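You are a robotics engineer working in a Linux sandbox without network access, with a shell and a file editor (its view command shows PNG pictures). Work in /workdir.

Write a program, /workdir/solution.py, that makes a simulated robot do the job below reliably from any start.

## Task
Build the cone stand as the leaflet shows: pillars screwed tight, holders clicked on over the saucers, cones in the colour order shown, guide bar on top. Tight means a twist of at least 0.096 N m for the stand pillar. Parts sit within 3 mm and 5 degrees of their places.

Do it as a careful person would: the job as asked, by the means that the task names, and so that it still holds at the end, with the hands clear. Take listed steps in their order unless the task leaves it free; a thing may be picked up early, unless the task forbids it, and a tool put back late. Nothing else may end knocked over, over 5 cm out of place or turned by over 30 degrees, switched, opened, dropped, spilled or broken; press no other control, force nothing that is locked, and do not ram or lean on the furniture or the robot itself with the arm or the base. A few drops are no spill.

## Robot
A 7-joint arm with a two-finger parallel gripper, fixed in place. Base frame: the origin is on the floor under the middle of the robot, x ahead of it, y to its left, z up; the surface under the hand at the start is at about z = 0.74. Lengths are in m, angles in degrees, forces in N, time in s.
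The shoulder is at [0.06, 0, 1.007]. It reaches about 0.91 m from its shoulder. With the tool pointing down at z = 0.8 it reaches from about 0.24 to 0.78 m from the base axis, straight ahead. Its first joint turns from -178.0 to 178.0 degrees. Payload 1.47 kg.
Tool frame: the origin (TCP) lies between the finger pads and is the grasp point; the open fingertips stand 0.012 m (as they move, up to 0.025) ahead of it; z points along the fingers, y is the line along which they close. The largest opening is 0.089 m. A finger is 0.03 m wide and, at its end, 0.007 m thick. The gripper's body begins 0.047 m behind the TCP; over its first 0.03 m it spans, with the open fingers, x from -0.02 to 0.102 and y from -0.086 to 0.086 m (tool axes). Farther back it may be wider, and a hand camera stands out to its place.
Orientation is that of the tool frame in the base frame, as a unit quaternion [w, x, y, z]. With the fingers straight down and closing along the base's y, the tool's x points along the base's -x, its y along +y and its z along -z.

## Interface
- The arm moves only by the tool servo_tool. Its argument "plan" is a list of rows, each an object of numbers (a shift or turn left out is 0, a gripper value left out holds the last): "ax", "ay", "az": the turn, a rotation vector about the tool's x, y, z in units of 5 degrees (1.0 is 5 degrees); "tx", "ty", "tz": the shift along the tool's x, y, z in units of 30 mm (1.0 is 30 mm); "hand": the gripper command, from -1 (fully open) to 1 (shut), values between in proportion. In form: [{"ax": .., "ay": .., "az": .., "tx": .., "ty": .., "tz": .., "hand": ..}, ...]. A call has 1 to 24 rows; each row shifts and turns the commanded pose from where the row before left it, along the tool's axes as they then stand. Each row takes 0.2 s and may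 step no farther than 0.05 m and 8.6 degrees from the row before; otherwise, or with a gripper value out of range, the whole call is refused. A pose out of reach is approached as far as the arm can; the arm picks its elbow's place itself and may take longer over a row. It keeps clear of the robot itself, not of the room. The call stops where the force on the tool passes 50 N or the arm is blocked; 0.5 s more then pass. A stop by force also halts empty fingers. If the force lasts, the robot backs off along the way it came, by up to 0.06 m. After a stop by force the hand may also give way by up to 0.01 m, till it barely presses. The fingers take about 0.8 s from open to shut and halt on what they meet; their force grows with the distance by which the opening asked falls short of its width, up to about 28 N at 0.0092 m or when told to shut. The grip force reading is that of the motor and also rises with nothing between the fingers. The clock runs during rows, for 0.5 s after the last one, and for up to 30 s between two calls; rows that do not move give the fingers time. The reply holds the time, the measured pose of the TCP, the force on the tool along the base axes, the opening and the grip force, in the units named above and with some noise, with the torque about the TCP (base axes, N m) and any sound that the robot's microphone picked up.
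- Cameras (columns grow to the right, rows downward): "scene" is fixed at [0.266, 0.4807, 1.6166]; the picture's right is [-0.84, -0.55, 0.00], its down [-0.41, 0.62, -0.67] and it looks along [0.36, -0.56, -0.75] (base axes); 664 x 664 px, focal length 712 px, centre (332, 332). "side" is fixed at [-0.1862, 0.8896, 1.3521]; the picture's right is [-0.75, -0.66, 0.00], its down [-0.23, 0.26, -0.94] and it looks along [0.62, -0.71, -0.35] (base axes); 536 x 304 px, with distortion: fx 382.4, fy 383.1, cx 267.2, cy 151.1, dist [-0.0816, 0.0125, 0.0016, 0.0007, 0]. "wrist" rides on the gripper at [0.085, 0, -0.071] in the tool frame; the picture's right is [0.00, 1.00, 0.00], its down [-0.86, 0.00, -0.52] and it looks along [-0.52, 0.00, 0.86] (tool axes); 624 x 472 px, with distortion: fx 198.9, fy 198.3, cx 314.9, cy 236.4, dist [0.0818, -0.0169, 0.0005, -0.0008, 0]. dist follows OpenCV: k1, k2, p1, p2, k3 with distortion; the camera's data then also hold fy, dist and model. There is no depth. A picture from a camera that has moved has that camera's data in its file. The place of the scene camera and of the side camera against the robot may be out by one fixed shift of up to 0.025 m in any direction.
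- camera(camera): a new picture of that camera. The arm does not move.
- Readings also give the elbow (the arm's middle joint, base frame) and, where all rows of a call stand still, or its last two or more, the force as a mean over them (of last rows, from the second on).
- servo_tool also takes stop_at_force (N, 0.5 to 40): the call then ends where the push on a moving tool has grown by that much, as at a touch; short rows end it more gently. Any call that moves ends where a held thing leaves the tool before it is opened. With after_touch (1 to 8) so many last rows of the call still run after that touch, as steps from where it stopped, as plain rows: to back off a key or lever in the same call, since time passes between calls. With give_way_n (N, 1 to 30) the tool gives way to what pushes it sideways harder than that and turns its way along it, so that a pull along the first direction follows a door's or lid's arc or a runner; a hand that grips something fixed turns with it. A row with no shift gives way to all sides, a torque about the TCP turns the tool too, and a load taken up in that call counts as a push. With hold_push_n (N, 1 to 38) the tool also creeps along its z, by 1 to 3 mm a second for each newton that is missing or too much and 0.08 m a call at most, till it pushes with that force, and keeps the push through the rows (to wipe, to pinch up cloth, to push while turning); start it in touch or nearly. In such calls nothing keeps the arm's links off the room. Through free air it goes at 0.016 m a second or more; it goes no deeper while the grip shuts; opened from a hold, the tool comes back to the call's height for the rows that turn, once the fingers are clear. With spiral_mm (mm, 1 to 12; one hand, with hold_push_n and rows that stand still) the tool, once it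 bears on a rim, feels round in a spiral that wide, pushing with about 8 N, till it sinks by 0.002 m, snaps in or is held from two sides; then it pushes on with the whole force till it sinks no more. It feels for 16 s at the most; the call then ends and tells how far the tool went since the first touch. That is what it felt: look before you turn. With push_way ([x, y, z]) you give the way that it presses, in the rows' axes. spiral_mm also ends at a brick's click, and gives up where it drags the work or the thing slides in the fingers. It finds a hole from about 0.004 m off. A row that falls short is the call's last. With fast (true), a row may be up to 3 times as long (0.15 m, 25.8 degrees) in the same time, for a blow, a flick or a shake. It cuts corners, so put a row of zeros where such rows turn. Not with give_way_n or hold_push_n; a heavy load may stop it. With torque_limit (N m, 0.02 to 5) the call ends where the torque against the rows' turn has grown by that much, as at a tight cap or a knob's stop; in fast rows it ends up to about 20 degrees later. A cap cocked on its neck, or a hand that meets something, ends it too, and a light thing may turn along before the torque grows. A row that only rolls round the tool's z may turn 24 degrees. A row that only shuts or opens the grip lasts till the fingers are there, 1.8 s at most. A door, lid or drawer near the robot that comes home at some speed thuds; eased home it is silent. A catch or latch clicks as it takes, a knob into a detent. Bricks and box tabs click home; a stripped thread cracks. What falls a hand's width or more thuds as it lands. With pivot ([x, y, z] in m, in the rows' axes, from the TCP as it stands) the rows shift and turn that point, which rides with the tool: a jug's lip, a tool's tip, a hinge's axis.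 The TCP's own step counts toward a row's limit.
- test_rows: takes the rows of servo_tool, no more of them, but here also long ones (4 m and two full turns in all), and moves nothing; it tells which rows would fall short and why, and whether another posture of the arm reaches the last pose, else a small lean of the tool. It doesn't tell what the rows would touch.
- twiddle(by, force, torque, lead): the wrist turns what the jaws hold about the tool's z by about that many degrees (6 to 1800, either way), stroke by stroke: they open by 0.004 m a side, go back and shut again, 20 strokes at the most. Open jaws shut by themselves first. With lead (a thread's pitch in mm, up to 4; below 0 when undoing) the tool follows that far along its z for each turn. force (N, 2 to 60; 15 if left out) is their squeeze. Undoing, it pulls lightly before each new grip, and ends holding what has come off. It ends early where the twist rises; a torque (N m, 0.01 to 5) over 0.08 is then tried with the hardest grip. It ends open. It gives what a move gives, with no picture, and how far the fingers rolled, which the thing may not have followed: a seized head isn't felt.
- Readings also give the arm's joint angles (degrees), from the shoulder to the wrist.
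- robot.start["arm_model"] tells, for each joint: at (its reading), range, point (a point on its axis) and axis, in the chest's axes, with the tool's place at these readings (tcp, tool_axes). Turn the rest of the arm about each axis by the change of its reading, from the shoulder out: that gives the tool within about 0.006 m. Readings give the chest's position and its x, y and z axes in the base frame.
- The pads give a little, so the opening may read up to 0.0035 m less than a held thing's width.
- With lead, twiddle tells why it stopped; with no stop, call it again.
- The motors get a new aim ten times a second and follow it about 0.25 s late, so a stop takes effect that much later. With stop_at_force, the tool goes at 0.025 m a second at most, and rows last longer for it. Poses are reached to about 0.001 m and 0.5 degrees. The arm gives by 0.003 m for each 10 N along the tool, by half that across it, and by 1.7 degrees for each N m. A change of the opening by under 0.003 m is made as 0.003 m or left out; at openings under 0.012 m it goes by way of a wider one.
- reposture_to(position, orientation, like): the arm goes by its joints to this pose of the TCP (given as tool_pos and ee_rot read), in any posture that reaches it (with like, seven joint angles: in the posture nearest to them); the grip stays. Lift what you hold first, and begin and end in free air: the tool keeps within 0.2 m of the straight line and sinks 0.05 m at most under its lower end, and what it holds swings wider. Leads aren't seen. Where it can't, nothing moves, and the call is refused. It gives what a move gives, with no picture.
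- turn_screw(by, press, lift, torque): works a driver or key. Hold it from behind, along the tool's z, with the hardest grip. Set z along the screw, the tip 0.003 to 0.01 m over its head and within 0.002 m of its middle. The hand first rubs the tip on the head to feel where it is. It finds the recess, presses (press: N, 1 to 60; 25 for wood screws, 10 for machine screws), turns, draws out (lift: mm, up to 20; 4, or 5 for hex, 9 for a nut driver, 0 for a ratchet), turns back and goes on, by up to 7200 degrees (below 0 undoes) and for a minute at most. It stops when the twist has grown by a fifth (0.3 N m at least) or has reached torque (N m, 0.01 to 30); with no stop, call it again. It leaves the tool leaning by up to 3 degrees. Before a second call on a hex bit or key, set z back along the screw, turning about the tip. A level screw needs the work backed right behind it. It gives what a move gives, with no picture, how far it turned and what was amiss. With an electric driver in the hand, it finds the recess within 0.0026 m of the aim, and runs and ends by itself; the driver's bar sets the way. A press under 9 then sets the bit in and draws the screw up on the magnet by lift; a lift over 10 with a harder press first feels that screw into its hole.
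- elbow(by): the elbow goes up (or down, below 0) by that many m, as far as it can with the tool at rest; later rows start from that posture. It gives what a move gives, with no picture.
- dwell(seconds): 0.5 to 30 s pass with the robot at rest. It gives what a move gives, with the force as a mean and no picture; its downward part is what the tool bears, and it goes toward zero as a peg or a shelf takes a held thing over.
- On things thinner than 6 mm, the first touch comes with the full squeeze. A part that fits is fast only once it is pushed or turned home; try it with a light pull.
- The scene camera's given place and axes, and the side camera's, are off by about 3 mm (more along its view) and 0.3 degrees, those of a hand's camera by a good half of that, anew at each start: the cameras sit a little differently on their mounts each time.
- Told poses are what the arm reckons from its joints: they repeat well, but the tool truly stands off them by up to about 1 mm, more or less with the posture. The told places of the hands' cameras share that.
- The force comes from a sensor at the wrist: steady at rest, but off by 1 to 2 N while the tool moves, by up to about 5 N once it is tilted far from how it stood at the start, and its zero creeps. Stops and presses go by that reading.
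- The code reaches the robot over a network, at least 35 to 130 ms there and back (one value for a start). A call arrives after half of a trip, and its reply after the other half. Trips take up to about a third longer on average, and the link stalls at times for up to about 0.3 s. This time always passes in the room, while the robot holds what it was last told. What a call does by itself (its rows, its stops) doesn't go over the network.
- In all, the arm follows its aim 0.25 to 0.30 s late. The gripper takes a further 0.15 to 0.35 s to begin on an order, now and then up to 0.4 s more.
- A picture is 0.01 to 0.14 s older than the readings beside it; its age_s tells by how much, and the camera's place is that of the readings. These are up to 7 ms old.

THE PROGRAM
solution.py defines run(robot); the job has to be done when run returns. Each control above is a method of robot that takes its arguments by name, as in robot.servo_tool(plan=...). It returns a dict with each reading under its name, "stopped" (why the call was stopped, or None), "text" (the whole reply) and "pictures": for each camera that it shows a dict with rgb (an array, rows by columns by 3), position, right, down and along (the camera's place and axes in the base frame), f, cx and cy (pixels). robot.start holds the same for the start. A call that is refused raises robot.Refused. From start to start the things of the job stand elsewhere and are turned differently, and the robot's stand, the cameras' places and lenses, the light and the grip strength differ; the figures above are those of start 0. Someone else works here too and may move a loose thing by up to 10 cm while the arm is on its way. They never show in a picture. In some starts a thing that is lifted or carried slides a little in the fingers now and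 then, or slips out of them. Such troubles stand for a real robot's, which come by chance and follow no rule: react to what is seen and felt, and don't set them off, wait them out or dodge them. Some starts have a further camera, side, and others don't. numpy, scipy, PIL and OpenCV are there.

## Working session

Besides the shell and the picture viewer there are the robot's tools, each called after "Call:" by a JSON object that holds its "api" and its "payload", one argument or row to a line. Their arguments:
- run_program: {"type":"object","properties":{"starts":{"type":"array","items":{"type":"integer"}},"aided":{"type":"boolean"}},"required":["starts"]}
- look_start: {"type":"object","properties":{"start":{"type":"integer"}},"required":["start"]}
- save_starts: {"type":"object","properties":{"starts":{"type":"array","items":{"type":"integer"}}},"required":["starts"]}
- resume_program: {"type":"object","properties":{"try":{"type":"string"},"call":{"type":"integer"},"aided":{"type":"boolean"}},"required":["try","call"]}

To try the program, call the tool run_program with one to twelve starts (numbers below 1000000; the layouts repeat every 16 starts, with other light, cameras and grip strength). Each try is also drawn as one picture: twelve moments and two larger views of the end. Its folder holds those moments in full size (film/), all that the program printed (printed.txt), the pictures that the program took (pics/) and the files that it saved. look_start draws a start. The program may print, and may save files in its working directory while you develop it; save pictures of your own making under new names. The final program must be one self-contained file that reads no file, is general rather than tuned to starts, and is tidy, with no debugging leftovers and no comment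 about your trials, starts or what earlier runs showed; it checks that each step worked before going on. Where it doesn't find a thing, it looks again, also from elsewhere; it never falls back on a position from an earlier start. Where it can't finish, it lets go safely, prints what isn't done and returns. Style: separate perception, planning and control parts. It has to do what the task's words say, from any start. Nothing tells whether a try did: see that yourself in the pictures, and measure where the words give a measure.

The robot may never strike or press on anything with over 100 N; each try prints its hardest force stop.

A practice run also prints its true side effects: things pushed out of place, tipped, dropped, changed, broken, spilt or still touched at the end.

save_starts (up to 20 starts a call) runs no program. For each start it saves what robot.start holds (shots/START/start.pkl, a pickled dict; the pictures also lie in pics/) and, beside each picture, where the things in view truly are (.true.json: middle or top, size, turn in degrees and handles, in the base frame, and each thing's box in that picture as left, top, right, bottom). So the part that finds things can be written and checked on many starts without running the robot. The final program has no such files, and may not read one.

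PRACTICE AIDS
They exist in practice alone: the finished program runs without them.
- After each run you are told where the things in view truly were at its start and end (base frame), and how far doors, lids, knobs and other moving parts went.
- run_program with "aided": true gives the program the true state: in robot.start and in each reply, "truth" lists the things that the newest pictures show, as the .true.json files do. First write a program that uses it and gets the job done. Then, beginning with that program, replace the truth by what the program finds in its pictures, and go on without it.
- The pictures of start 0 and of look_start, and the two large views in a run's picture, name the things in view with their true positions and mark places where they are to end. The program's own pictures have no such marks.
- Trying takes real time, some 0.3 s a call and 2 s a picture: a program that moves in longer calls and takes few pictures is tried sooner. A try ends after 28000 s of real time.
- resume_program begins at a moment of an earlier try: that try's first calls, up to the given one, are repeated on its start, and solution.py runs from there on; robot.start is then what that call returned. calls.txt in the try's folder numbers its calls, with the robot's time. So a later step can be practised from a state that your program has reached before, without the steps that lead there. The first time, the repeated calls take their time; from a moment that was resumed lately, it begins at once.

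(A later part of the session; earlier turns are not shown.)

```bash
cd /workdir && cat src/g_job.py
```

```text
# ======================================================================================
# The job
# ======================================================================================

SURVEY = [(0.40, azimuth, 1.02, 25) for azimuth in (-35, 0, 35)]  # radius, azimuth, height, lean
SURVEY += [(0.66, azimuth, 1.0, 18) for azimuth in (35, 0, -35)]
STRAIGHT_WRIST = [(0.55, 1.15, 40), (0.6, 1.15, 55), (0.62, 1.3, 70)]  # radius, height, lean
TIGHT_TORQUE = 0.13
LEAST_TURN = 720.0  # a pillar that stops sooner has jammed on its thread
LEAD_INS = {"pillar": 0.005, "holder": 0.030}  # how far over their seats they stand till fastened
PECKS = lathe((0, 0), sides=1) + lathe((0.0016, 0), (0.0032, 0), sides=6) + [
    apply(turn("z", 30), offset) for offset in lathe((0.0028, 0), sides=6)]  # round a pin, to find it
MOST_TROUBLES, MOST_MOVES = 30, 120


def survey_pose(radius, azimuth, height, lean, aside=0):
    return around_shoulder(radius, azimuth + aside, height) @ pointing(0, lean)


def free_pose(tool):
    """A pose high over the table, on the side where the tool is."""
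    return survey_pose(0.42, np.clip(bearing(tool[:3, 3] - SHOULDER), -35, 35), 1.06, 0)


def is_at(part, place):
    return distance(part.pose, place) < 0.003 and part.tilt < 6


class Builder:
    def __init__(self, robot):
        self.arm, self.scene = Arm(robot), Scene()
        self.planner = Planner(self.scene, Chain(robot.start, self.arm.tool))
        self.asides = itertools.cycle((0, 10, -10))
        self.colours = None
        self.move = None  # the one under way
        self.stale = False  # whether the table has to be looked over again
        self.unfastened = None  # a part that stands on the base, yet to be screwed or pressed home
        self.turned = 0.0  # how far that part has been screwed
        self.dead_ends = 0  # how often no move was found

    # ----- looking and travelling -----

    def has_lost_grip(self):
        return self.scene.held and self.arm.opening < self.move.grip.width - 0.008

    def check_grip(self):
        if self.has_lost_grip():
            raise Trouble(f"the {self.scene.held.kind.name} has slipped")

    def look(self):
        self.check_grip()
        view = self.arm.view()
        if self.scene.held:
            self.scene.track_held(view)
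            view.leave_out(self.scene.held)
        return view

    def watch(self):
        """A new view, which must agree with what is known of the loose parts."""
        view = self.look()
        if part := self.scene.moved_part(view):
            raise Moved(f"the {part.kind.name} has left its place")
        return view

    def watch_base(self, earlier=()):
        view = self.watch()
        if not self.scene.track_base([*earlier, view]):
            raise Moved("the base is not where it was")
        return view

    def travel(self, goal):
        legs = self.planner.route(self.arm.tool, goal, self.arm.opening, self.arm.joints)
        if legs is None:
            raise Trouble("there is no clear way for the hand")
        self.arm.traverse([tool for leg in legs for tool in leg + leg[-1:]])

    def untwist(self):
        """Brings the arm back to its plain posture, high over the table."""
        arm = self.arm
        if not arm.is_twisted():
            return
        free = shift(z=0.08 if self.scene.held else 0.0) @ free_pose(arm.tool)
        try:
            self.travel(lifted(arm.tool, free[2, 3]) if arm.is_flipped() else free)
        except Trouble:
            self.check_grip()
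        arm.climb(free[2, 3] - 0.02)
        if not arm.reposture(free):
            azimuth = bearing(free[:3, 3] - SHOULDER)
            if any(arm.reposture(survey_pose(radius, azimuth, *rest))
                   for radius, *rest in STRAIGHT_WRIST):
                arm.reposture(free)

    def survey(self):
        """Views of the whole table, from other places than the last time."""
        views, aside = [], next(self.asides)
        for place in SURVEY[:3 if self.scene.held else 6]:
            self.travel(survey_pose(*place, aside))
            views.append(self.look())
        return views

    def base_views(self):
        views = []
        for heading in (-90, 0, 90):
            place = shift(*self.scene.one("base").middle[:2], 1.0)
            self.travel(place @ pointing(heading, 10) @ shift(-0.02))
            views.append(self.look())
        return views

    def explore(self):
        """Finds all things, calibrates the camera on them and reads the leaflet."""
        scene, views = self.scene, []
        self.arm.reposture(free_pose(self.arm.tool))
        for _ in range(3):
            views = views[-9:] + self.survey()
            scene.take_stock(views)
            base, leaflet = scene.one("base"), scene.one("leaflet")
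            if base and leaflet:
                views += self.base_views()
                scene.calibrate(views)
                scene.take_stock(views)
                self.colours = read_colour_order(leaflet, views) or self.colours
            if self.colours and not scene.missing():
                break
        if not self.colours:
            raise Trouble("the base was not found, or the leaflet could not be read")

    # ----- handling one part -----

    def close_in(self, move):
        """Brings the open hand over a part, looking at it twice; returns the pose to grasp it in."""
        part, arm = move.part, self.arm
        self.untwist()
        arm.open_to(move.opening)
        views, tool = [], move.pick
        for height in (0.11, 0.04):
            hover = lifted(tool, tool[2, 3] + height)
            if views:
                arm.move([hover], 0.015)
            else:
                with self.planner.attempt(tool):
                    self.travel(hover)
            views.append(self.watch())
            if not self.scene.refine(part, views):
                raise Moved(f"the {part.kind.name} is not where it was")
            part.pose = spun_like(part, move.pick @ move.grip.in_tool)
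            tool = part.pose @ inverse(move.grip.in_tool)
        return tool, views

    def pick(self, move, seats):
        """Takes a part, unless a close look shows it the other way round, or already on a seat."""
        part, arm = move.part, self.arm
        tool, views = self.close_in(move)
        if self.scene.tell_ends(part, views):
            return
        for name, seat in seats:
            seated = self.scene.one("base").pose @ seat
            if name == part.kind.name and name not in LEAD_INS and is_at(part, seated):
                part.seat = seat
                return
        arm.align(shift(z=arm.tool[2, 3] - tool[2, 3]) @ tool)
        with self.planner.attempt(tool):
            if arm.lower(tool) > 0.003:
                raise Trouble(f"the hand met something on its way to the {part.kind.name}")
            arm.shut()
            if abs(arm.opening - move.grip.width) > 0.005:
                arm.open_to(max(move.opening, arm.opening + 0.01))
                raise Trouble(f"the fingers did not get the {part.kind.name}")
        self.move, move.origin = move, part.pose
        self.scene.grasp(part, arm.tool)
        arm.lift(0.04)
        self.look()

    def release(self, play):
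        self.check_grip()
        self.arm.open_to(self.arm.opening + play)
        self.scene.release(self.arm.tool)

    def bring_over(self, move, height):
        """Carries the held part to just over that height above its goal; returns the goal."""
        arm, views = self.arm, []
        for stage in range(3):
            goal = self.planner.goal_of(move, arm.tool if stage else None)
            if goal is None:
                raise Trouble(f"there is no room to put the {move.part.kind.name} down as it is held")
            tool = goal @ inverse(self.scene.in_tool)
            hover = lifted(tool, tool[2, 3] + height + (0.008 if stage else 0.035))
            if stage == 0 or angle_between(hover[:3, 0], arm.tool[:3, 0]) > 12:
                self.travel(hover)
            elif stage == 1 and (left := arm.lower(hover)) > 0.002:
                self.scene.note_sag(arm.tool, left + 0.008)
                arm.lift(0.008)
            else:
                arm.align(hover)
            if stage < 2:
                views.append(self.watch() if move.goals else self.watch_base(views))
        return goal

    def set_down(self, move):
        part, goal = move.part, self.bring_over(move, 0.0)
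        if self.arm.lower(shift(z=-0.008) @ goal @ inverse(self.scene.in_tool), 3.0) > 0.016:
            raise Moved(f"the {part.kind.name} met something on its way down")
        self.release(0.018)
        part.pose, part.slack = goal, FLAT
        self.arm.rise(0.06)
        self.stale = part.tilt > 3 or move.failures > 0  # it may topple or roll

    def thread_on(self, tool, entry, lead_in):
        """Lowers the held part along its pin, whose tip meets it at entry over the tool's goal."""
        goal, on_pin = shift(z=-0.003) @ tool, 0.003 + (entry + lead_in) / 2
        left = self.arm.lower(goal)
        for count, offset in enumerate(PECKS):
            self.check_grip()
            if left < lead_in + 0.008 or (left < on_pin and count >= 2):
                break
            left = self.arm.peck(pose(offset) @ goal)
        return left < on_pin

    def find_stud(self, tool):
        """Pecks about with the held pillar till it sinks deeper than where it met the stud's top."""
        goal = shift(z=-0.003) @ tool
        top = self.arm.peck(goal @ shift(y=0.004))
        for offset in PECKS:
            self.check_grip()
            sunk = top - self.arm.peck(pose(offset) @ goal)
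            if abs(sunk) > 0.003:  # if it is higher, it has slid; if much deeper, it is beside the stud
                return 0 < sunk < 0.0075
            top -= min(sunk, 0)
        return False

    def mount(self, move):
        part, base, name = move.part, self.scene.one("base"), family(move.part.kind)
        entry, lead_in = ENTRY_HEIGHTS[name] - move.seat[2, 3], LEAD_INS.get(name, 0.0)
        goal = self.bring_over(move, entry)
        tool = goal @ inverse(self.scene.in_tool)
        if not (self.find_stud(tool) if name == "pillar" else self.thread_on(tool, entry, lead_in)):
            raise Trouble(f"the {part.kind.name} did not go on")
        self.release(0.022 if name == "pillar" else 0.012)
        if not part.kind.round:
            move.seat = inverse(base.pose) @ goal
        if lead_in:
            self.note_unfastened(move)
        else:
            self.arm.rise(0.07)
            if not self.scene.confirm_seated(part, move.seat, self.watch_base()):
                raise Trouble(f"the {part.kind.name} is not seen on its seat")
            part.seat = move.seat
            self.scene.follow_base()

    def note_unfastened(self, move):
        move.part.seat = move.seat @ shift(z=LEAD_INS[move.part.kind.name])
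        self.unfastened, self.turned = move.part, 0.0
        self.scene.follow_base()

    def fasten(self, part):
        home = self.screw_tight(part) if part.kind.name == "pillar" else self.click_home(part)
        part.seat, self.unfastened = self.move.seat if home else None, None
        self.scene.follow_base()
        if not home:
            raise Trouble(f"the {part.kind.name} could not be fastened")
        self.arm.rise(0.07)
        self.watch_base()

    def screw_tight(self, pillar):
        """Turns a pillar down by its head till the torque rises; False if it never does."""
        arm = self.arm
        if distance(arm.tool, self.planner.screwing_pose(pillar)) > 0.005 or not arm.is_set_to_roll():
            arm.rise(0.07)
            arm.open_to(0.04)
            self.travel(shift(z=0.06) @ self.planner.screwing_pose(pillar))
            self.watch_base()
            tool = self.planner.screwing_pose(pillar)
            arm.align(shift(z=arm.tool[2, 3] - tool[2, 3]) @ tool)
            if arm.lower(tool) > 0.003:
                raise Trouble("the hand met something on its way to the pillar")
        for _ in range(5):
            angle, tight = arm.screw(1800, TIGHT_TORQUE)
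            self.turned += angle
            if tight and self.turned > LEAST_TURN:
                return True
            if tight:
                arm.screw(-self.turned - 120, 2 * TIGHT_TORQUE)
                self.turned = 0.0
        return False

    def click_home(self, holder):
        """Presses a holder down with the shut fingertips; False if it is not on its spindle."""
        arm, base = self.arm, self.scene.one("base")
        arm.rise(0.04)
        arm.shut()
        tool = self.planner.press_pose(base.pose @ self.move.seat, holder)
        if tool is None:
            raise Trouble("there is no room to press the holder")
        self.travel(shift(z=0.045) @ tool)
        arm.align(shift(z=0.04) @ tool)
        arm.lower(shift(z=-0.002) @ tool)
        if arm.tool[2, 3] > tool[2, 3] + 0.003:
            snapped = arm.press()
            if arm.tool[2, 3] > tool[2, 3] + 0.003:
                raise Trouble("the holder does not go home")
            if snapped:
                return True
        arm.rise(0.07)
        return self.scene.confirm_seated(holder, self.move.seat, self.look())

    # ----- when things go wrong -----

    def let_go(self):
        """Opens the hand; what it may still hold is first lowered onto whatever lies under it."""
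        arm, holding = self.arm, self.arm.opening > 0.002
        if holding:
            arm.lower(shift(z=TABLE + 0.02 - arm.tool[2, 3]) @ arm.tool, 2.0)
        arm.open_to(arm.opening + 0.025)
        self.scene.release(arm.tool)
        if holding:
            arm.rise(0.06)

    def shove_free(self, parts):
        """Moves a part that cannot be gripped a little way, with the shut fingertips."""
        arm, shoves = self.arm, list(filter(None, map(self.planner.plan_shove, parts)))
        if not shoves:
            return
        _, part, tool, way = min(shoves, key=lambda shove: shove.cost)
        self.planner.setbacks.append(tool)
        self.untwist()
        arm.shut()
        self.travel(lifted(tool, tool[2, 3] + 0.06))
        before = part.middle
        if self.scene.refine(part, [self.watch()]):
            tool = pose(part.middle - before) @ tool
            arm.align(shift(z=0.02) @ tool)
            if arm.lower(tool) < 0.01:
                arm.shove(way)

    def leave_caught(self):
        """Lets go of a part that cannot be lifted; if it has taken hold on a pin, it stays there."""
        part, base = self.scene.held, self.scene.one("base")
        self.release(0.02)
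        for name, seat in self.open_steps()[0]:
            if name in LEAD_INS and np.linalg.norm((part.pose - base.pose @ seat)[:2, 3]) < 0.01:
                self.move.seat = seat
                self.note_unfastened(self.move)

    def recover(self, trouble):
        """Gets the hand clear; looks the table over again, unless a held part only needs a new try."""
        arm, scene, move = self.arm, self.scene, self.move
        if isinstance(trouble, Caught):
            self.leave_caught()
        if scene.held and not self.has_lost_grip():
            arm.lift(0.05)
        else:
            arm.follow([lifted(arm.tool, arm.tool[2, 3] + 0.05)], 0.012)
        if self.has_lost_grip():
            self.let_go()
        self.untwist()
        if self.stale or isinstance(trouble, Moved) or not scene.held:
            self.look_over()
        if scene.held:
            self.planner.setbacks.append(move.pick)
            move.failures += 1
            move.goals = self.planner.goals_after_failure(move)

    def look_over(self):
        """Finds the loose things anew; a part that fell may also have landed on its pin."""
        self.stale, base = True, self.scene.one("base")
        hints = [Thing(KINDS[name], base.pose @ seat @ shift(z=LEAD_INS.get(name, 0.0)))
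                 for name, seat in self.open_steps()[0]]
        views = self.survey()
        self.scene.take_stock(views, hints)
        if self.scene.missing() and not self.scene.held:
            self.scene.take_stock(views + self.survey() + self.base_views(), hints)
        self.stale = False

    def give_up(self):
        """Puts down what the hand holds, and takes the hand clear."""
        arm = self.arm
        if self.scene.held:
            try:
                self.move.goals = self.planner.flat_goals(self.scene.held)
                self.set_down(self.move)
            except Trouble:
                self.let_go()
        arm.follow([lifted(arm.tool, max(arm.tool[2, 3], 1.0))], 0.012)

    # ----- the steps -----

    def steps(self):
        """The leaflet's steps, each a list of (kind of part, its seat in the frame of the base)."""
        steps = [[("pillar", at) for at in STUDS], [("saucer", at) for at in SPINDLES],
                 [("holder", at) for at in SPINDLES],
                 [(colour + " cone", at) for colour, at in zip(self.colours, SPINDLES)],
                 [("bar", SPINDLES[1])]]
        return [[(name, shift(*at, SEAT_HEIGHTS[family(KINDS[name])])) for name, at in step]
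                for step in steps]

    def open_steps(self):
        """The steps that are not done yet, with the seats that are still empty."""
        steps = [[(name, seat) for name, seat in step
                  if not any(distance(part.seat, seat) < 0.001 for part in self.scene.mounted(name))]
                 for step in self.steps()]
        return [step for step in steps if step]

    def advance(self, seats):
        """Makes the easiest move towards filling one of the seats."""
        if not (self.scene.held or self.unfastened):
            first = {name: seat for name, seat in seats[::-1]}
            moves = [self.planner.plan(part, seat) for name, seat in first.items()
                     for part in self.scene.loose(name)]
            if not any(moves):
                self.dead_ends += 1
                if self.dead_ends > 1:
                    self.shove_free([part for name in first for part in self.scene.loose(name)])
                raise Trouble("no part for the next step is found within reach")
            self.pick(min(filter(None, moves), key=lambda move: move.cost), seats)
        if self.scene.held:
            (self.set_down if self.move.goals else self.mount)(self.move)
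        if self.unfastened:
            self.fasten(self.unfastened)

    def build(self):
        self.explore()
        troubles, trouble = 0, None
        for _ in range(MOST_MOVES):
            if not self.open_steps():
                self.arm.follow([lifted(self.arm.tool, self.arm.tool[2, 3] + 0.08)], 0.02)
                return
            try:
                if trouble:
                    self.recover(trouble)
                elif self.stale:
                    self.look_over()
                else:
                    self.advance(self.open_steps()[0])
                trouble = None
            except Trouble as new_trouble:
                troubles, trouble = troubles + 1, new_trouble
                if troubles > MOST_TROUBLES:
                    raise
        raise Trouble("it takes too many moves")

    def undone(self):
        if not self.colours:
            return ["all parts"]
        return [name for step in self.open_steps() for name, _ in step]


def run(robot):
    builder = Builder(robot)
    try:
        builder.build()
    except (Trouble, robot.Refused) as reason:
        builder.give_up()
        print(f"Stopped: {reason}. Not mounted: {', '.join(builder.undone()) or 'nothing'}.")
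    else:
        print("The cone stand is built.")
```

```bash
cd /workdir && cat src/b_kit.py && cat e51.py e52.py e38.py dv.py
```

```text
# ======================================================================================
# The kit: shapes of the parts, each in its own frame (origin at its foot, z along its axis)
# ======================================================================================

TABLE = 0.74
BOARD_THICKNESS = 0.009
BASE_TOP = 0.016
SPINDLES = [(x, 0.005) for x in (-0.075, 0.0, 0.075)]  # left to right, lettering in front
STUDS = [(x, 0.005) for x in (-0.128, 0.128)]
PEGS = [(0.02, -0.005), (0.10, -0.005), (-0.02, 0.005), (-0.10, 0.005)]  # for either way round
SPINDLE_TOP, STUD_TOP = 0.068, 0.025
PILLAR_SHOULDER, PILLAR_LENGTH = 0.165, 0.180
THREAD_PITCH = 1.25  # mm
LEAFLET_SIZE, LEAFLET_LEAN = (0.42, 0.297), 29.5
LEAFLET_FACE = shift(z=0.004) @ turn("x", 90 - LEAFLET_LEAN)  # x to the reader's right, y up the page
CONE_COLOURS = ("red", "teal", "yellow")


@dataclass
class Rest:
    """One way in which a thing lies on the table, and how the search for it goes."""
    frame: np.ndarray  # the thing's pose over the point of the table under its middle
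    slices: tuple  # heights over the table at which its cross-section is sought
    yaws: tuple = (0,)
    flips: tuple = (0,)  # further turns that look alike in cross-section
    slack: tuple = (0.006, 3.0)  # how far its height and tilt may differ from this rest
    cue: str = None  # what to seek, if not its colour


@dataclass
class Kind:
    name: str
    count: int
    solids: list
    rests: list
    round: bool = False
    level_tilts: tuple = (0.0,)  # the tilts at which it rests on a level surface
    rings: tuple = ()

    def __post_init__(self):
        self.colour = self.solids[0].colour
        self.least_match = 0.11 if self.colour in CONE_COLOURS else 0.16  # yarn has soft edges
        self.loose = self.colour not in ("white", "wood")  # a part that goes onto the base
        self.plate = not self.loose and self.name != "leaflet"
        self.bulk = self.solids[1 if self.name == "leaflet" else 0]
        self.corners = np.vstack([solid.corners for solid in self.solids])
        self.middle = (self.corners.min(axis=0) + self.corners.max(axis=0)) / 2
        self.radius = np.linalg.norm(self.corners - self.middle, axis=1).max()


def lying(length, height, tilt):
    """Pose of a round part on its side, with its middle at that height."""
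    return shift(z=height) @ turn("y", tilt) @ shift(z=-length / 2)


def make_kinds():
    half, whole = tuple(range(0, 180, 15)), tuple(range(0, 360, 20))
    fine = tuple(range(0, 180, 3))
    between = BOARD_THICKNESS / 2
    width, height = LEAFLET_SIZE
    page = apply(LEAFLET_FACE @ shift(y=height / 2), block(width, height, -0.002, 0))
    prop = [(x, y, z) for x in (-0.205, 0.205) for y, z in ((0.002, 0), (0.193, 0), (0.135, 0.235))]
    kinds = [
        Kind("leaflet", 1, [Solid(page, "white"), Solid(prop)],
             [Rest(shift(), (0.012, 0.04, 0.08), tuple(range(0, 360, 3)), slack=(0.001, 1.0))]),
        Kind("pillar board", 1,
             [Solid(block(0.30, 0.21, 0, BOARD_THICKNESS), "wood")]
             + [Solid(lathe((0.003, BOARD_THICKNESS), (0.003, 0.018), sides=6, at=at)) for at in PEGS],
             [Rest(shift(), (0.008,), fine, slack=(0.001, 0.1))]),
        Kind("cone board", 1, [Solid(block(0.29, 0.20, 0, BOARD_THICKNESS), "wood")],
             [Rest(shift(), (0.008,), fine, slack=(0.001, 0.1))]),
        Kind("base", 1,
             [Solid(block(0.30, 0.11, 0, BASE_TOP), "white")]
             + [Solid(lathe((0.003, BASE_TOP), (0.003, SPINDLE_TOP), sides=8, at=at))
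                for at in SPINDLES]
             + [Solid(lathe((0.004, BASE_TOP), (0.004, STUD_TOP), sides=8, at=at)) for at in STUDS],
             [Rest(shift(), (0.015,), fine, slack=(0.001, 0.1))]),
        Kind("bar", 1, [Solid(block(0.28, 0.02, 0, 0.008), "black")],
             [Rest(shift(z=z), (z + 0.006,), fine, slack=(0.005, 2.0)) for z in (0.017, 0.003)],
             False, (0.0, 90.0),
             [Ring(0.0064, 0.0085, x) for x, _ in SPINDLES] + [Ring(0.004, 0.008, x) for x, _ in STUDS]),
        Kind("saucer", 3, [Solid(lathe((0.0284, 0), (0.0288, 0.012)), "black")],
             [Rest(shift(z=0.007), (0.014,), slack=(0.006, 12.0))], True, (0.0, 180.0),
             [Ring(0.0042, 0.0026), Ring(0.0263, 0.012)]),
        Kind("holder", 3, [Solid(lathe((0.017, 0), (0.0118, 0.05)), "grey")],
             [Rest(lying(0.05, 0.015 + between, 95.7), (0.02,), half, (0, 180)),
              Rest(shift(z=between), (0.012, 0.03, 0.046))], True, (0.0, 95.8),
             [Ring(0.0027, 0.05)])]
    for colour in CONE_COLOURS:
        kinds.append(Kind(
            colour + " cone", 1,
            [Solid(lathe((0.021, 0.008), (0.0275, 0.0135), (0.0205, 0.0855), (0.013, 0.089)), colour),
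             Solid(lathe((0.023, 0), (0.023, 0.003)), "plain"),
             Solid(lathe((0.0125, 0.089), (0.0116, 0.1)), "plain")],
            [Rest(shift(z=0.007), (0.025, 0.055, 0.085))]
            + [Rest(lying(0.1, z, tilt), (z,), half, (0, 180), (0.008, 12.0))
               for z, tilt in ((0.025, 95.6), (0.038, 82.0))], True, (0.0, 95.6)))
    kinds.append(Kind(
        "pillar", 2,
        [Solid(lathe((0.0098, 0), (0.0098, PILLAR_SHOULDER), sides=6), "plain"),
         Solid(lathe((0.0035, PILLAR_SHOULDER), (0.0035, PILLAR_LENGTH - 0.004), (0.002, PILLAR_LENGTH),
                     sides=8), "plain")],
        [Rest(shift(z=BOARD_THICKNESS), (0.03, 0.055, 0.08, 0.105, 0.13, 0.155),
              flips=(0, 20, 40), slack=(0.004, 0.5), cue="upright edges"),
         Rest(lying(PILLAR_SHOULDER, 0.0085 + between, 90) @ turn("z", 30), (0.014,), fine, (0, 180),
              (0.006, 6.0), "pale")], level_tilts=(0.0, 90.0)))
    return {kind.name: kind for kind in kinds}


KINDS = make_kinds()


@dataclass(eq=False)
class Thing:
    kind: Kind
    pose: np.ndarray
    match: float = 0.0  # the share of its outline that the pictures confirmed
    support: float = 0.0  # the same for all its edges, inner ones too
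    slack: tuple = (0.002, 3.0)  # how unsure its height and its tilt are
    seat: np.ndarray = None  # once mounted, its pose in the frame of the base

    @property
    def middle(self):
        return apply(self.pose, self.kind.middle)

    @property
    def tilt(self):
        return angle_between(self.pose[:3, 2], UP)

    @property
    def attitude(self):
        return "upright" if self.tilt < 45 else "lying" if self.tilt < 135 else "upturned"

    def gap(self, points):
        local = apply(inverse(self.pose), points)
        return np.min([solid.gap(local) for solid in self.kind.solids], axis=0)
from e38 import *
def tensor(v,known,tau=0.035,sig=2.5):
    img=v.contrast; b=cv2.blur(img[...,2],(5,5))+8
    gx,gy=(cv2.Sobel(img,-1,*d,scale=1/8)/b[...,None] for d in ((1,0),(0,1)))
    xx,yy,xy=(np.sum(a,axis=-1) for a in (gx*gx,gy*gy,gx*gy))
    m=1-v.covered_by([t for t in known if t.kind.loose])
    for t in known:
        if not t.kind.loose:
            for s in t.kind.solids:
                P=apply(t.pose,s.edge_points); W=s.edge_ways@t.pose[:3,:3].T*.004
                a,ok=v.project(P-W); b2,ok2=v.project(P+W)
                cv2.polylines(m,np.int32(np.stack([a,b2],1)[ok&ok2].round()),False,0.0,4)
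    w=m*v.free*cv2.erode(v.likely['plain'],np.ones((3,3)))/(xx+yy+tau**2)
    return cv2.GaussianBlur(np.float32(np.dstack([(xx-yy)*w,2*xy*w])),(0,0),sig)
if __name__=='__main__':
    ims=[]
    for s,ns in ((64,(13,14)),(67,(58,61)),(70,(43,46))):
        for n in ns:
            v,sc,d=vload(40,n,s); known=[t for t in sc.things if t.kind.name!='pillar' or t.seat is not None]; T=tensor(v,known); m=np.linalg.norm(T,axis=-1)
            ims+=[v.rgb[:400,50:574],np.uint8(np.dstack([m]*3).clip(0,1)*255)[:400,50:574]]
    save('a',cv2.resize(grid(ims,4),None,fx=.8,fy=.8,interpolation=cv2.INTER_AREA))
from dv import *
cases=[];seen=[]
for d in sorted(glob.glob('runs/0*')):
    try: log=open(d+'/log.txt').read()
    except OSError: continue
    r,s=int(d[5:8]),int(d.split('start')[1])
    for a,b in re.findall(r'STOCK v(\d+)-(\d+)',log):
        a,b=int(a),int(b)
        if b-a!=5 or a==1: continue
        try: D=[pickle.load(open(f'{d}/v{n:03d}.pkl','rb')) for n in range(a,b+1)]
        except OSError: continue
        if 'things' not in D[0] or any(h for *_,h in D[-1]['things']): continue
        P={tuple(np.round(t['centre'],2)):t for x in D for t in x['truth'] if 'stand pillar' in t['name']}
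        F=[t for t in P.values() if t['tilt']>3 or t['centre'][2]<.835]
        if F and sum(se is not None for k,_,_,se,_ in D[-1]['things'] if k=='pillar')<2:
            key=(s,)+tuple(np.round(np.array(F[-1]['centre'])/.02))
            if seen.count(key)<2: seen.append(key); cases.append((r,s,a,b)); print(r,s,a,[(t['centre'],t['tilt']) for t in F])
pickle.dump(cases,open('v/pcases.pkl','wb')); print(len(cases))
from e34 import *
import e3
def stock(run,s,ns,pics=None):
    vs=[];T={}
    for n in ns:
        v,sc,d=vload(run,n,s)
        if sc.held: v.leave_out(sc.held)
        vs.append(v)
        for t in d['truth']: T[(t['name'],)+tuple(np.round(np.array(t['centre'])/.004))]=t
    B=builder(sc); base=sc.one('base'); seats=B.open_steps()[0]; T=list(T.values())
    hints=[Thing(KINDS[name], base.pose @ seat @ shift(z=LEAD_INS.get(name, 0.0))) for name, seat in seats]
    t0=time.time(); sc.take_stock(vs,hints); print(run,s,ns,'%.0fs'%(time.time()-t0),'missing',sc.missing())
    for name in dict(seats):
        for t in sc.loose(name):
            if t is sc.held: continue
            e,b=e3.err(t,T); t0=time.time(); m=B.planner.plan(t,dict(seats[::-1])[name])
            print('   ',name,t.middle.round(3),'m%.2f'%t.match,e.round(1),'tilt %.0f/%s'%(t.tilt,b and b['tilt']),'plan',m and ('%.1f'%m.cost,m.resting_goals and m.resting_goals.__name__,'lean %.0f'%angle_between(m.pick[:3,2],-UP)),'%.0fs'%(time.time()-t0))
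            if pics is not None: pics+= [crop(v,t,sc.things,220,1.8 if t.kind.radius<.08 else 1.1) for v in best_views(t,vs)[:2]]
    return B,vs,T
if __name__=='__main__':
    ims=[]
    for a in sys.argv[1:]:
        r,s,n0,n1=map(int,a.split(',')); stock(r,s,range(n0,n1+1),ims)
    save('a',grid(ims,6))
import subprocess; subprocess.run(['python','/workdir/build.py'])
from tools import *
import core as S, time
from core import *
def wrap(angle): return (angle + 180.0) % 360.0 - 180.0
def toolpose(o): return pose(o['tool_pos'],qmat(o['ee_rot']))
def dviews(s,ns):
    o=load(s); cam=Camera(o['pictures']['wrist'],toolpose(o))
    return [oview(cam,ds(s,n)) for n in ns]
def oview(cam,o,w=None): return View(cam,o['pictures']['wrist'],o['tool_pos'],o.get('width',w or .089))
def dtruth(s):
    T={}
    for n in range(9):
        for t in ds(s,n)['truth']: T[(t['name'],round(t['centre'][0]/.02),round(t['centre'][1]/.02))]=t
    return list(T.values())
CC=dict(table=(0,120,0),wood=(200,140,60),white=(255,255,255),grey=(150,150,190),black=(0,0,0),cloth=(0,80,255),teal=(0,220,220),red=(255,0,0),yellow=(255,255,0))
def classes(v):
    im=sum(v.likely[k][...,None]*np.array(c) for k,c in CC.items())+(1-sum(v.likely[k] for k in CC))[...,None]*np.array([255,0,255])
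    return np.uint8(np.clip(im*(0.5+0.5*v.free[...,None]),0,255))
def draw(v,things,k=1,others=None):
    im=cv2.resize(v.rgb,None,fx=k,fy=k,interpolation=cv2.INTER_CUBIC)
    for t in things:
        for col,pts,ways,out,rim in outline(t,v,others if others is not None else things):
            for p,r in zip(v.project(apply(t.pose,pts))[0],rim):
                cv2.circle(im,(int((p[0]+.5)*k),int((p[1]+.5)*k)),0 if k<3 else 1,(255,0,255) if r else (0,255,255),-1)
    return im
def crop(v,t,things,size=300,margin=1.25):
    uv,ok=v.camera.project(apply(inverse(v.pose),apply(t.pose,t.kind.corners)))
    c=(uv.min(0)+uv.max(0))/2; h=min(400,max(np.ptp(uv,axis=0).max()*margin,20)); k=size/h
    M=np.array([[k,0,size/2-k*c[0]],[0,k,size/2-k*c[1]]]); im=cv2.warpAffine(v.rgb,M,(size,size),flags=cv2.INTER_CUBIC)
    for col,pts,ways,out,rim in outline(t,v,things):
        for p,r in zip(v.project(apply(t.pose,pts))[0]@M[:,:2].T+M[:,2],rim): cv2.circle(im,(int(round(p[0])),int(round(p[1]))),1,(255,0,255) if r else (0,255,255),-1)
    return im
def truethings(T,colours=None):
    out=[]
    for t in T:
        n=t['name']; c=np.array(t['centre'])
        k={'cone stand base':'base','cone saucer':'saucer','stand pillar':'pillar','thread guide bar':'bar','cone holder':'holder','overlocker cone':'red cone','cone stand leaflet':'leaflet','pillar parts board':'pillar board','cone parts board':'cone board'}.get(n)
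        if k is None or t['tilt']>3: continue
        K=KINDS[k]; yaw=t['yaw']+(90 if 'board' in k else 0)+(90 if k=='pillar' else 0)
        P=pose(c)@turn('z',yaw)@pose(-K.middle)
        if 'board' in k: P[2,3]=TABLE
        out.append(Thing(K,P))
    return out
def truecal(s):
    vs=dviews(s,range(9)); th=truethings(dtruth(s))
    use=[t for t in th if t.kind.name in('base','pillar board','bar')]
    fit({t:stiffness(t.pose,[.0003]*3,(.05,.05,.3)) for t in use},vs,th,calibrate=True)
    return vs,th
def rundir(r,s=None): return sorted(glob.glob(f'/workdir/runs/{r:03d}_start{"*" if s is None else s}'))[0]
def vload(r,n,s=None):
    d=pickle.load(open(f'{rundir(r,s)}/v{n:03d}.pkl','rb')); cam=Camera(d['pic'],d['tool']); cam.mount,cam.error,cam.table_colour=d['mount'],d['error'],d['table']
    v=View(cam,d['pic'],d['tcp'],d['opening']); sc=Scene()
    for k,P,sl,se,h in d['things']:
        t=Thing(KINDS[k],P,slack=sl,seat=se); sc.things.append(t)
        if h: sc.held=t; sc.in_tool=sc.as_grasped=d['in_tool']; t.pose=v.tool@sc.in_tool
    cs=sorted(glob.glob(f'{rundir(r,s)}/c0*.pkl'))
    if cs: c=pickle.load(open(cs[0],'rb')); sc.bare_table,sc.cloth_height=c['bare'],c['cloth']
    return v,sc,d
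```

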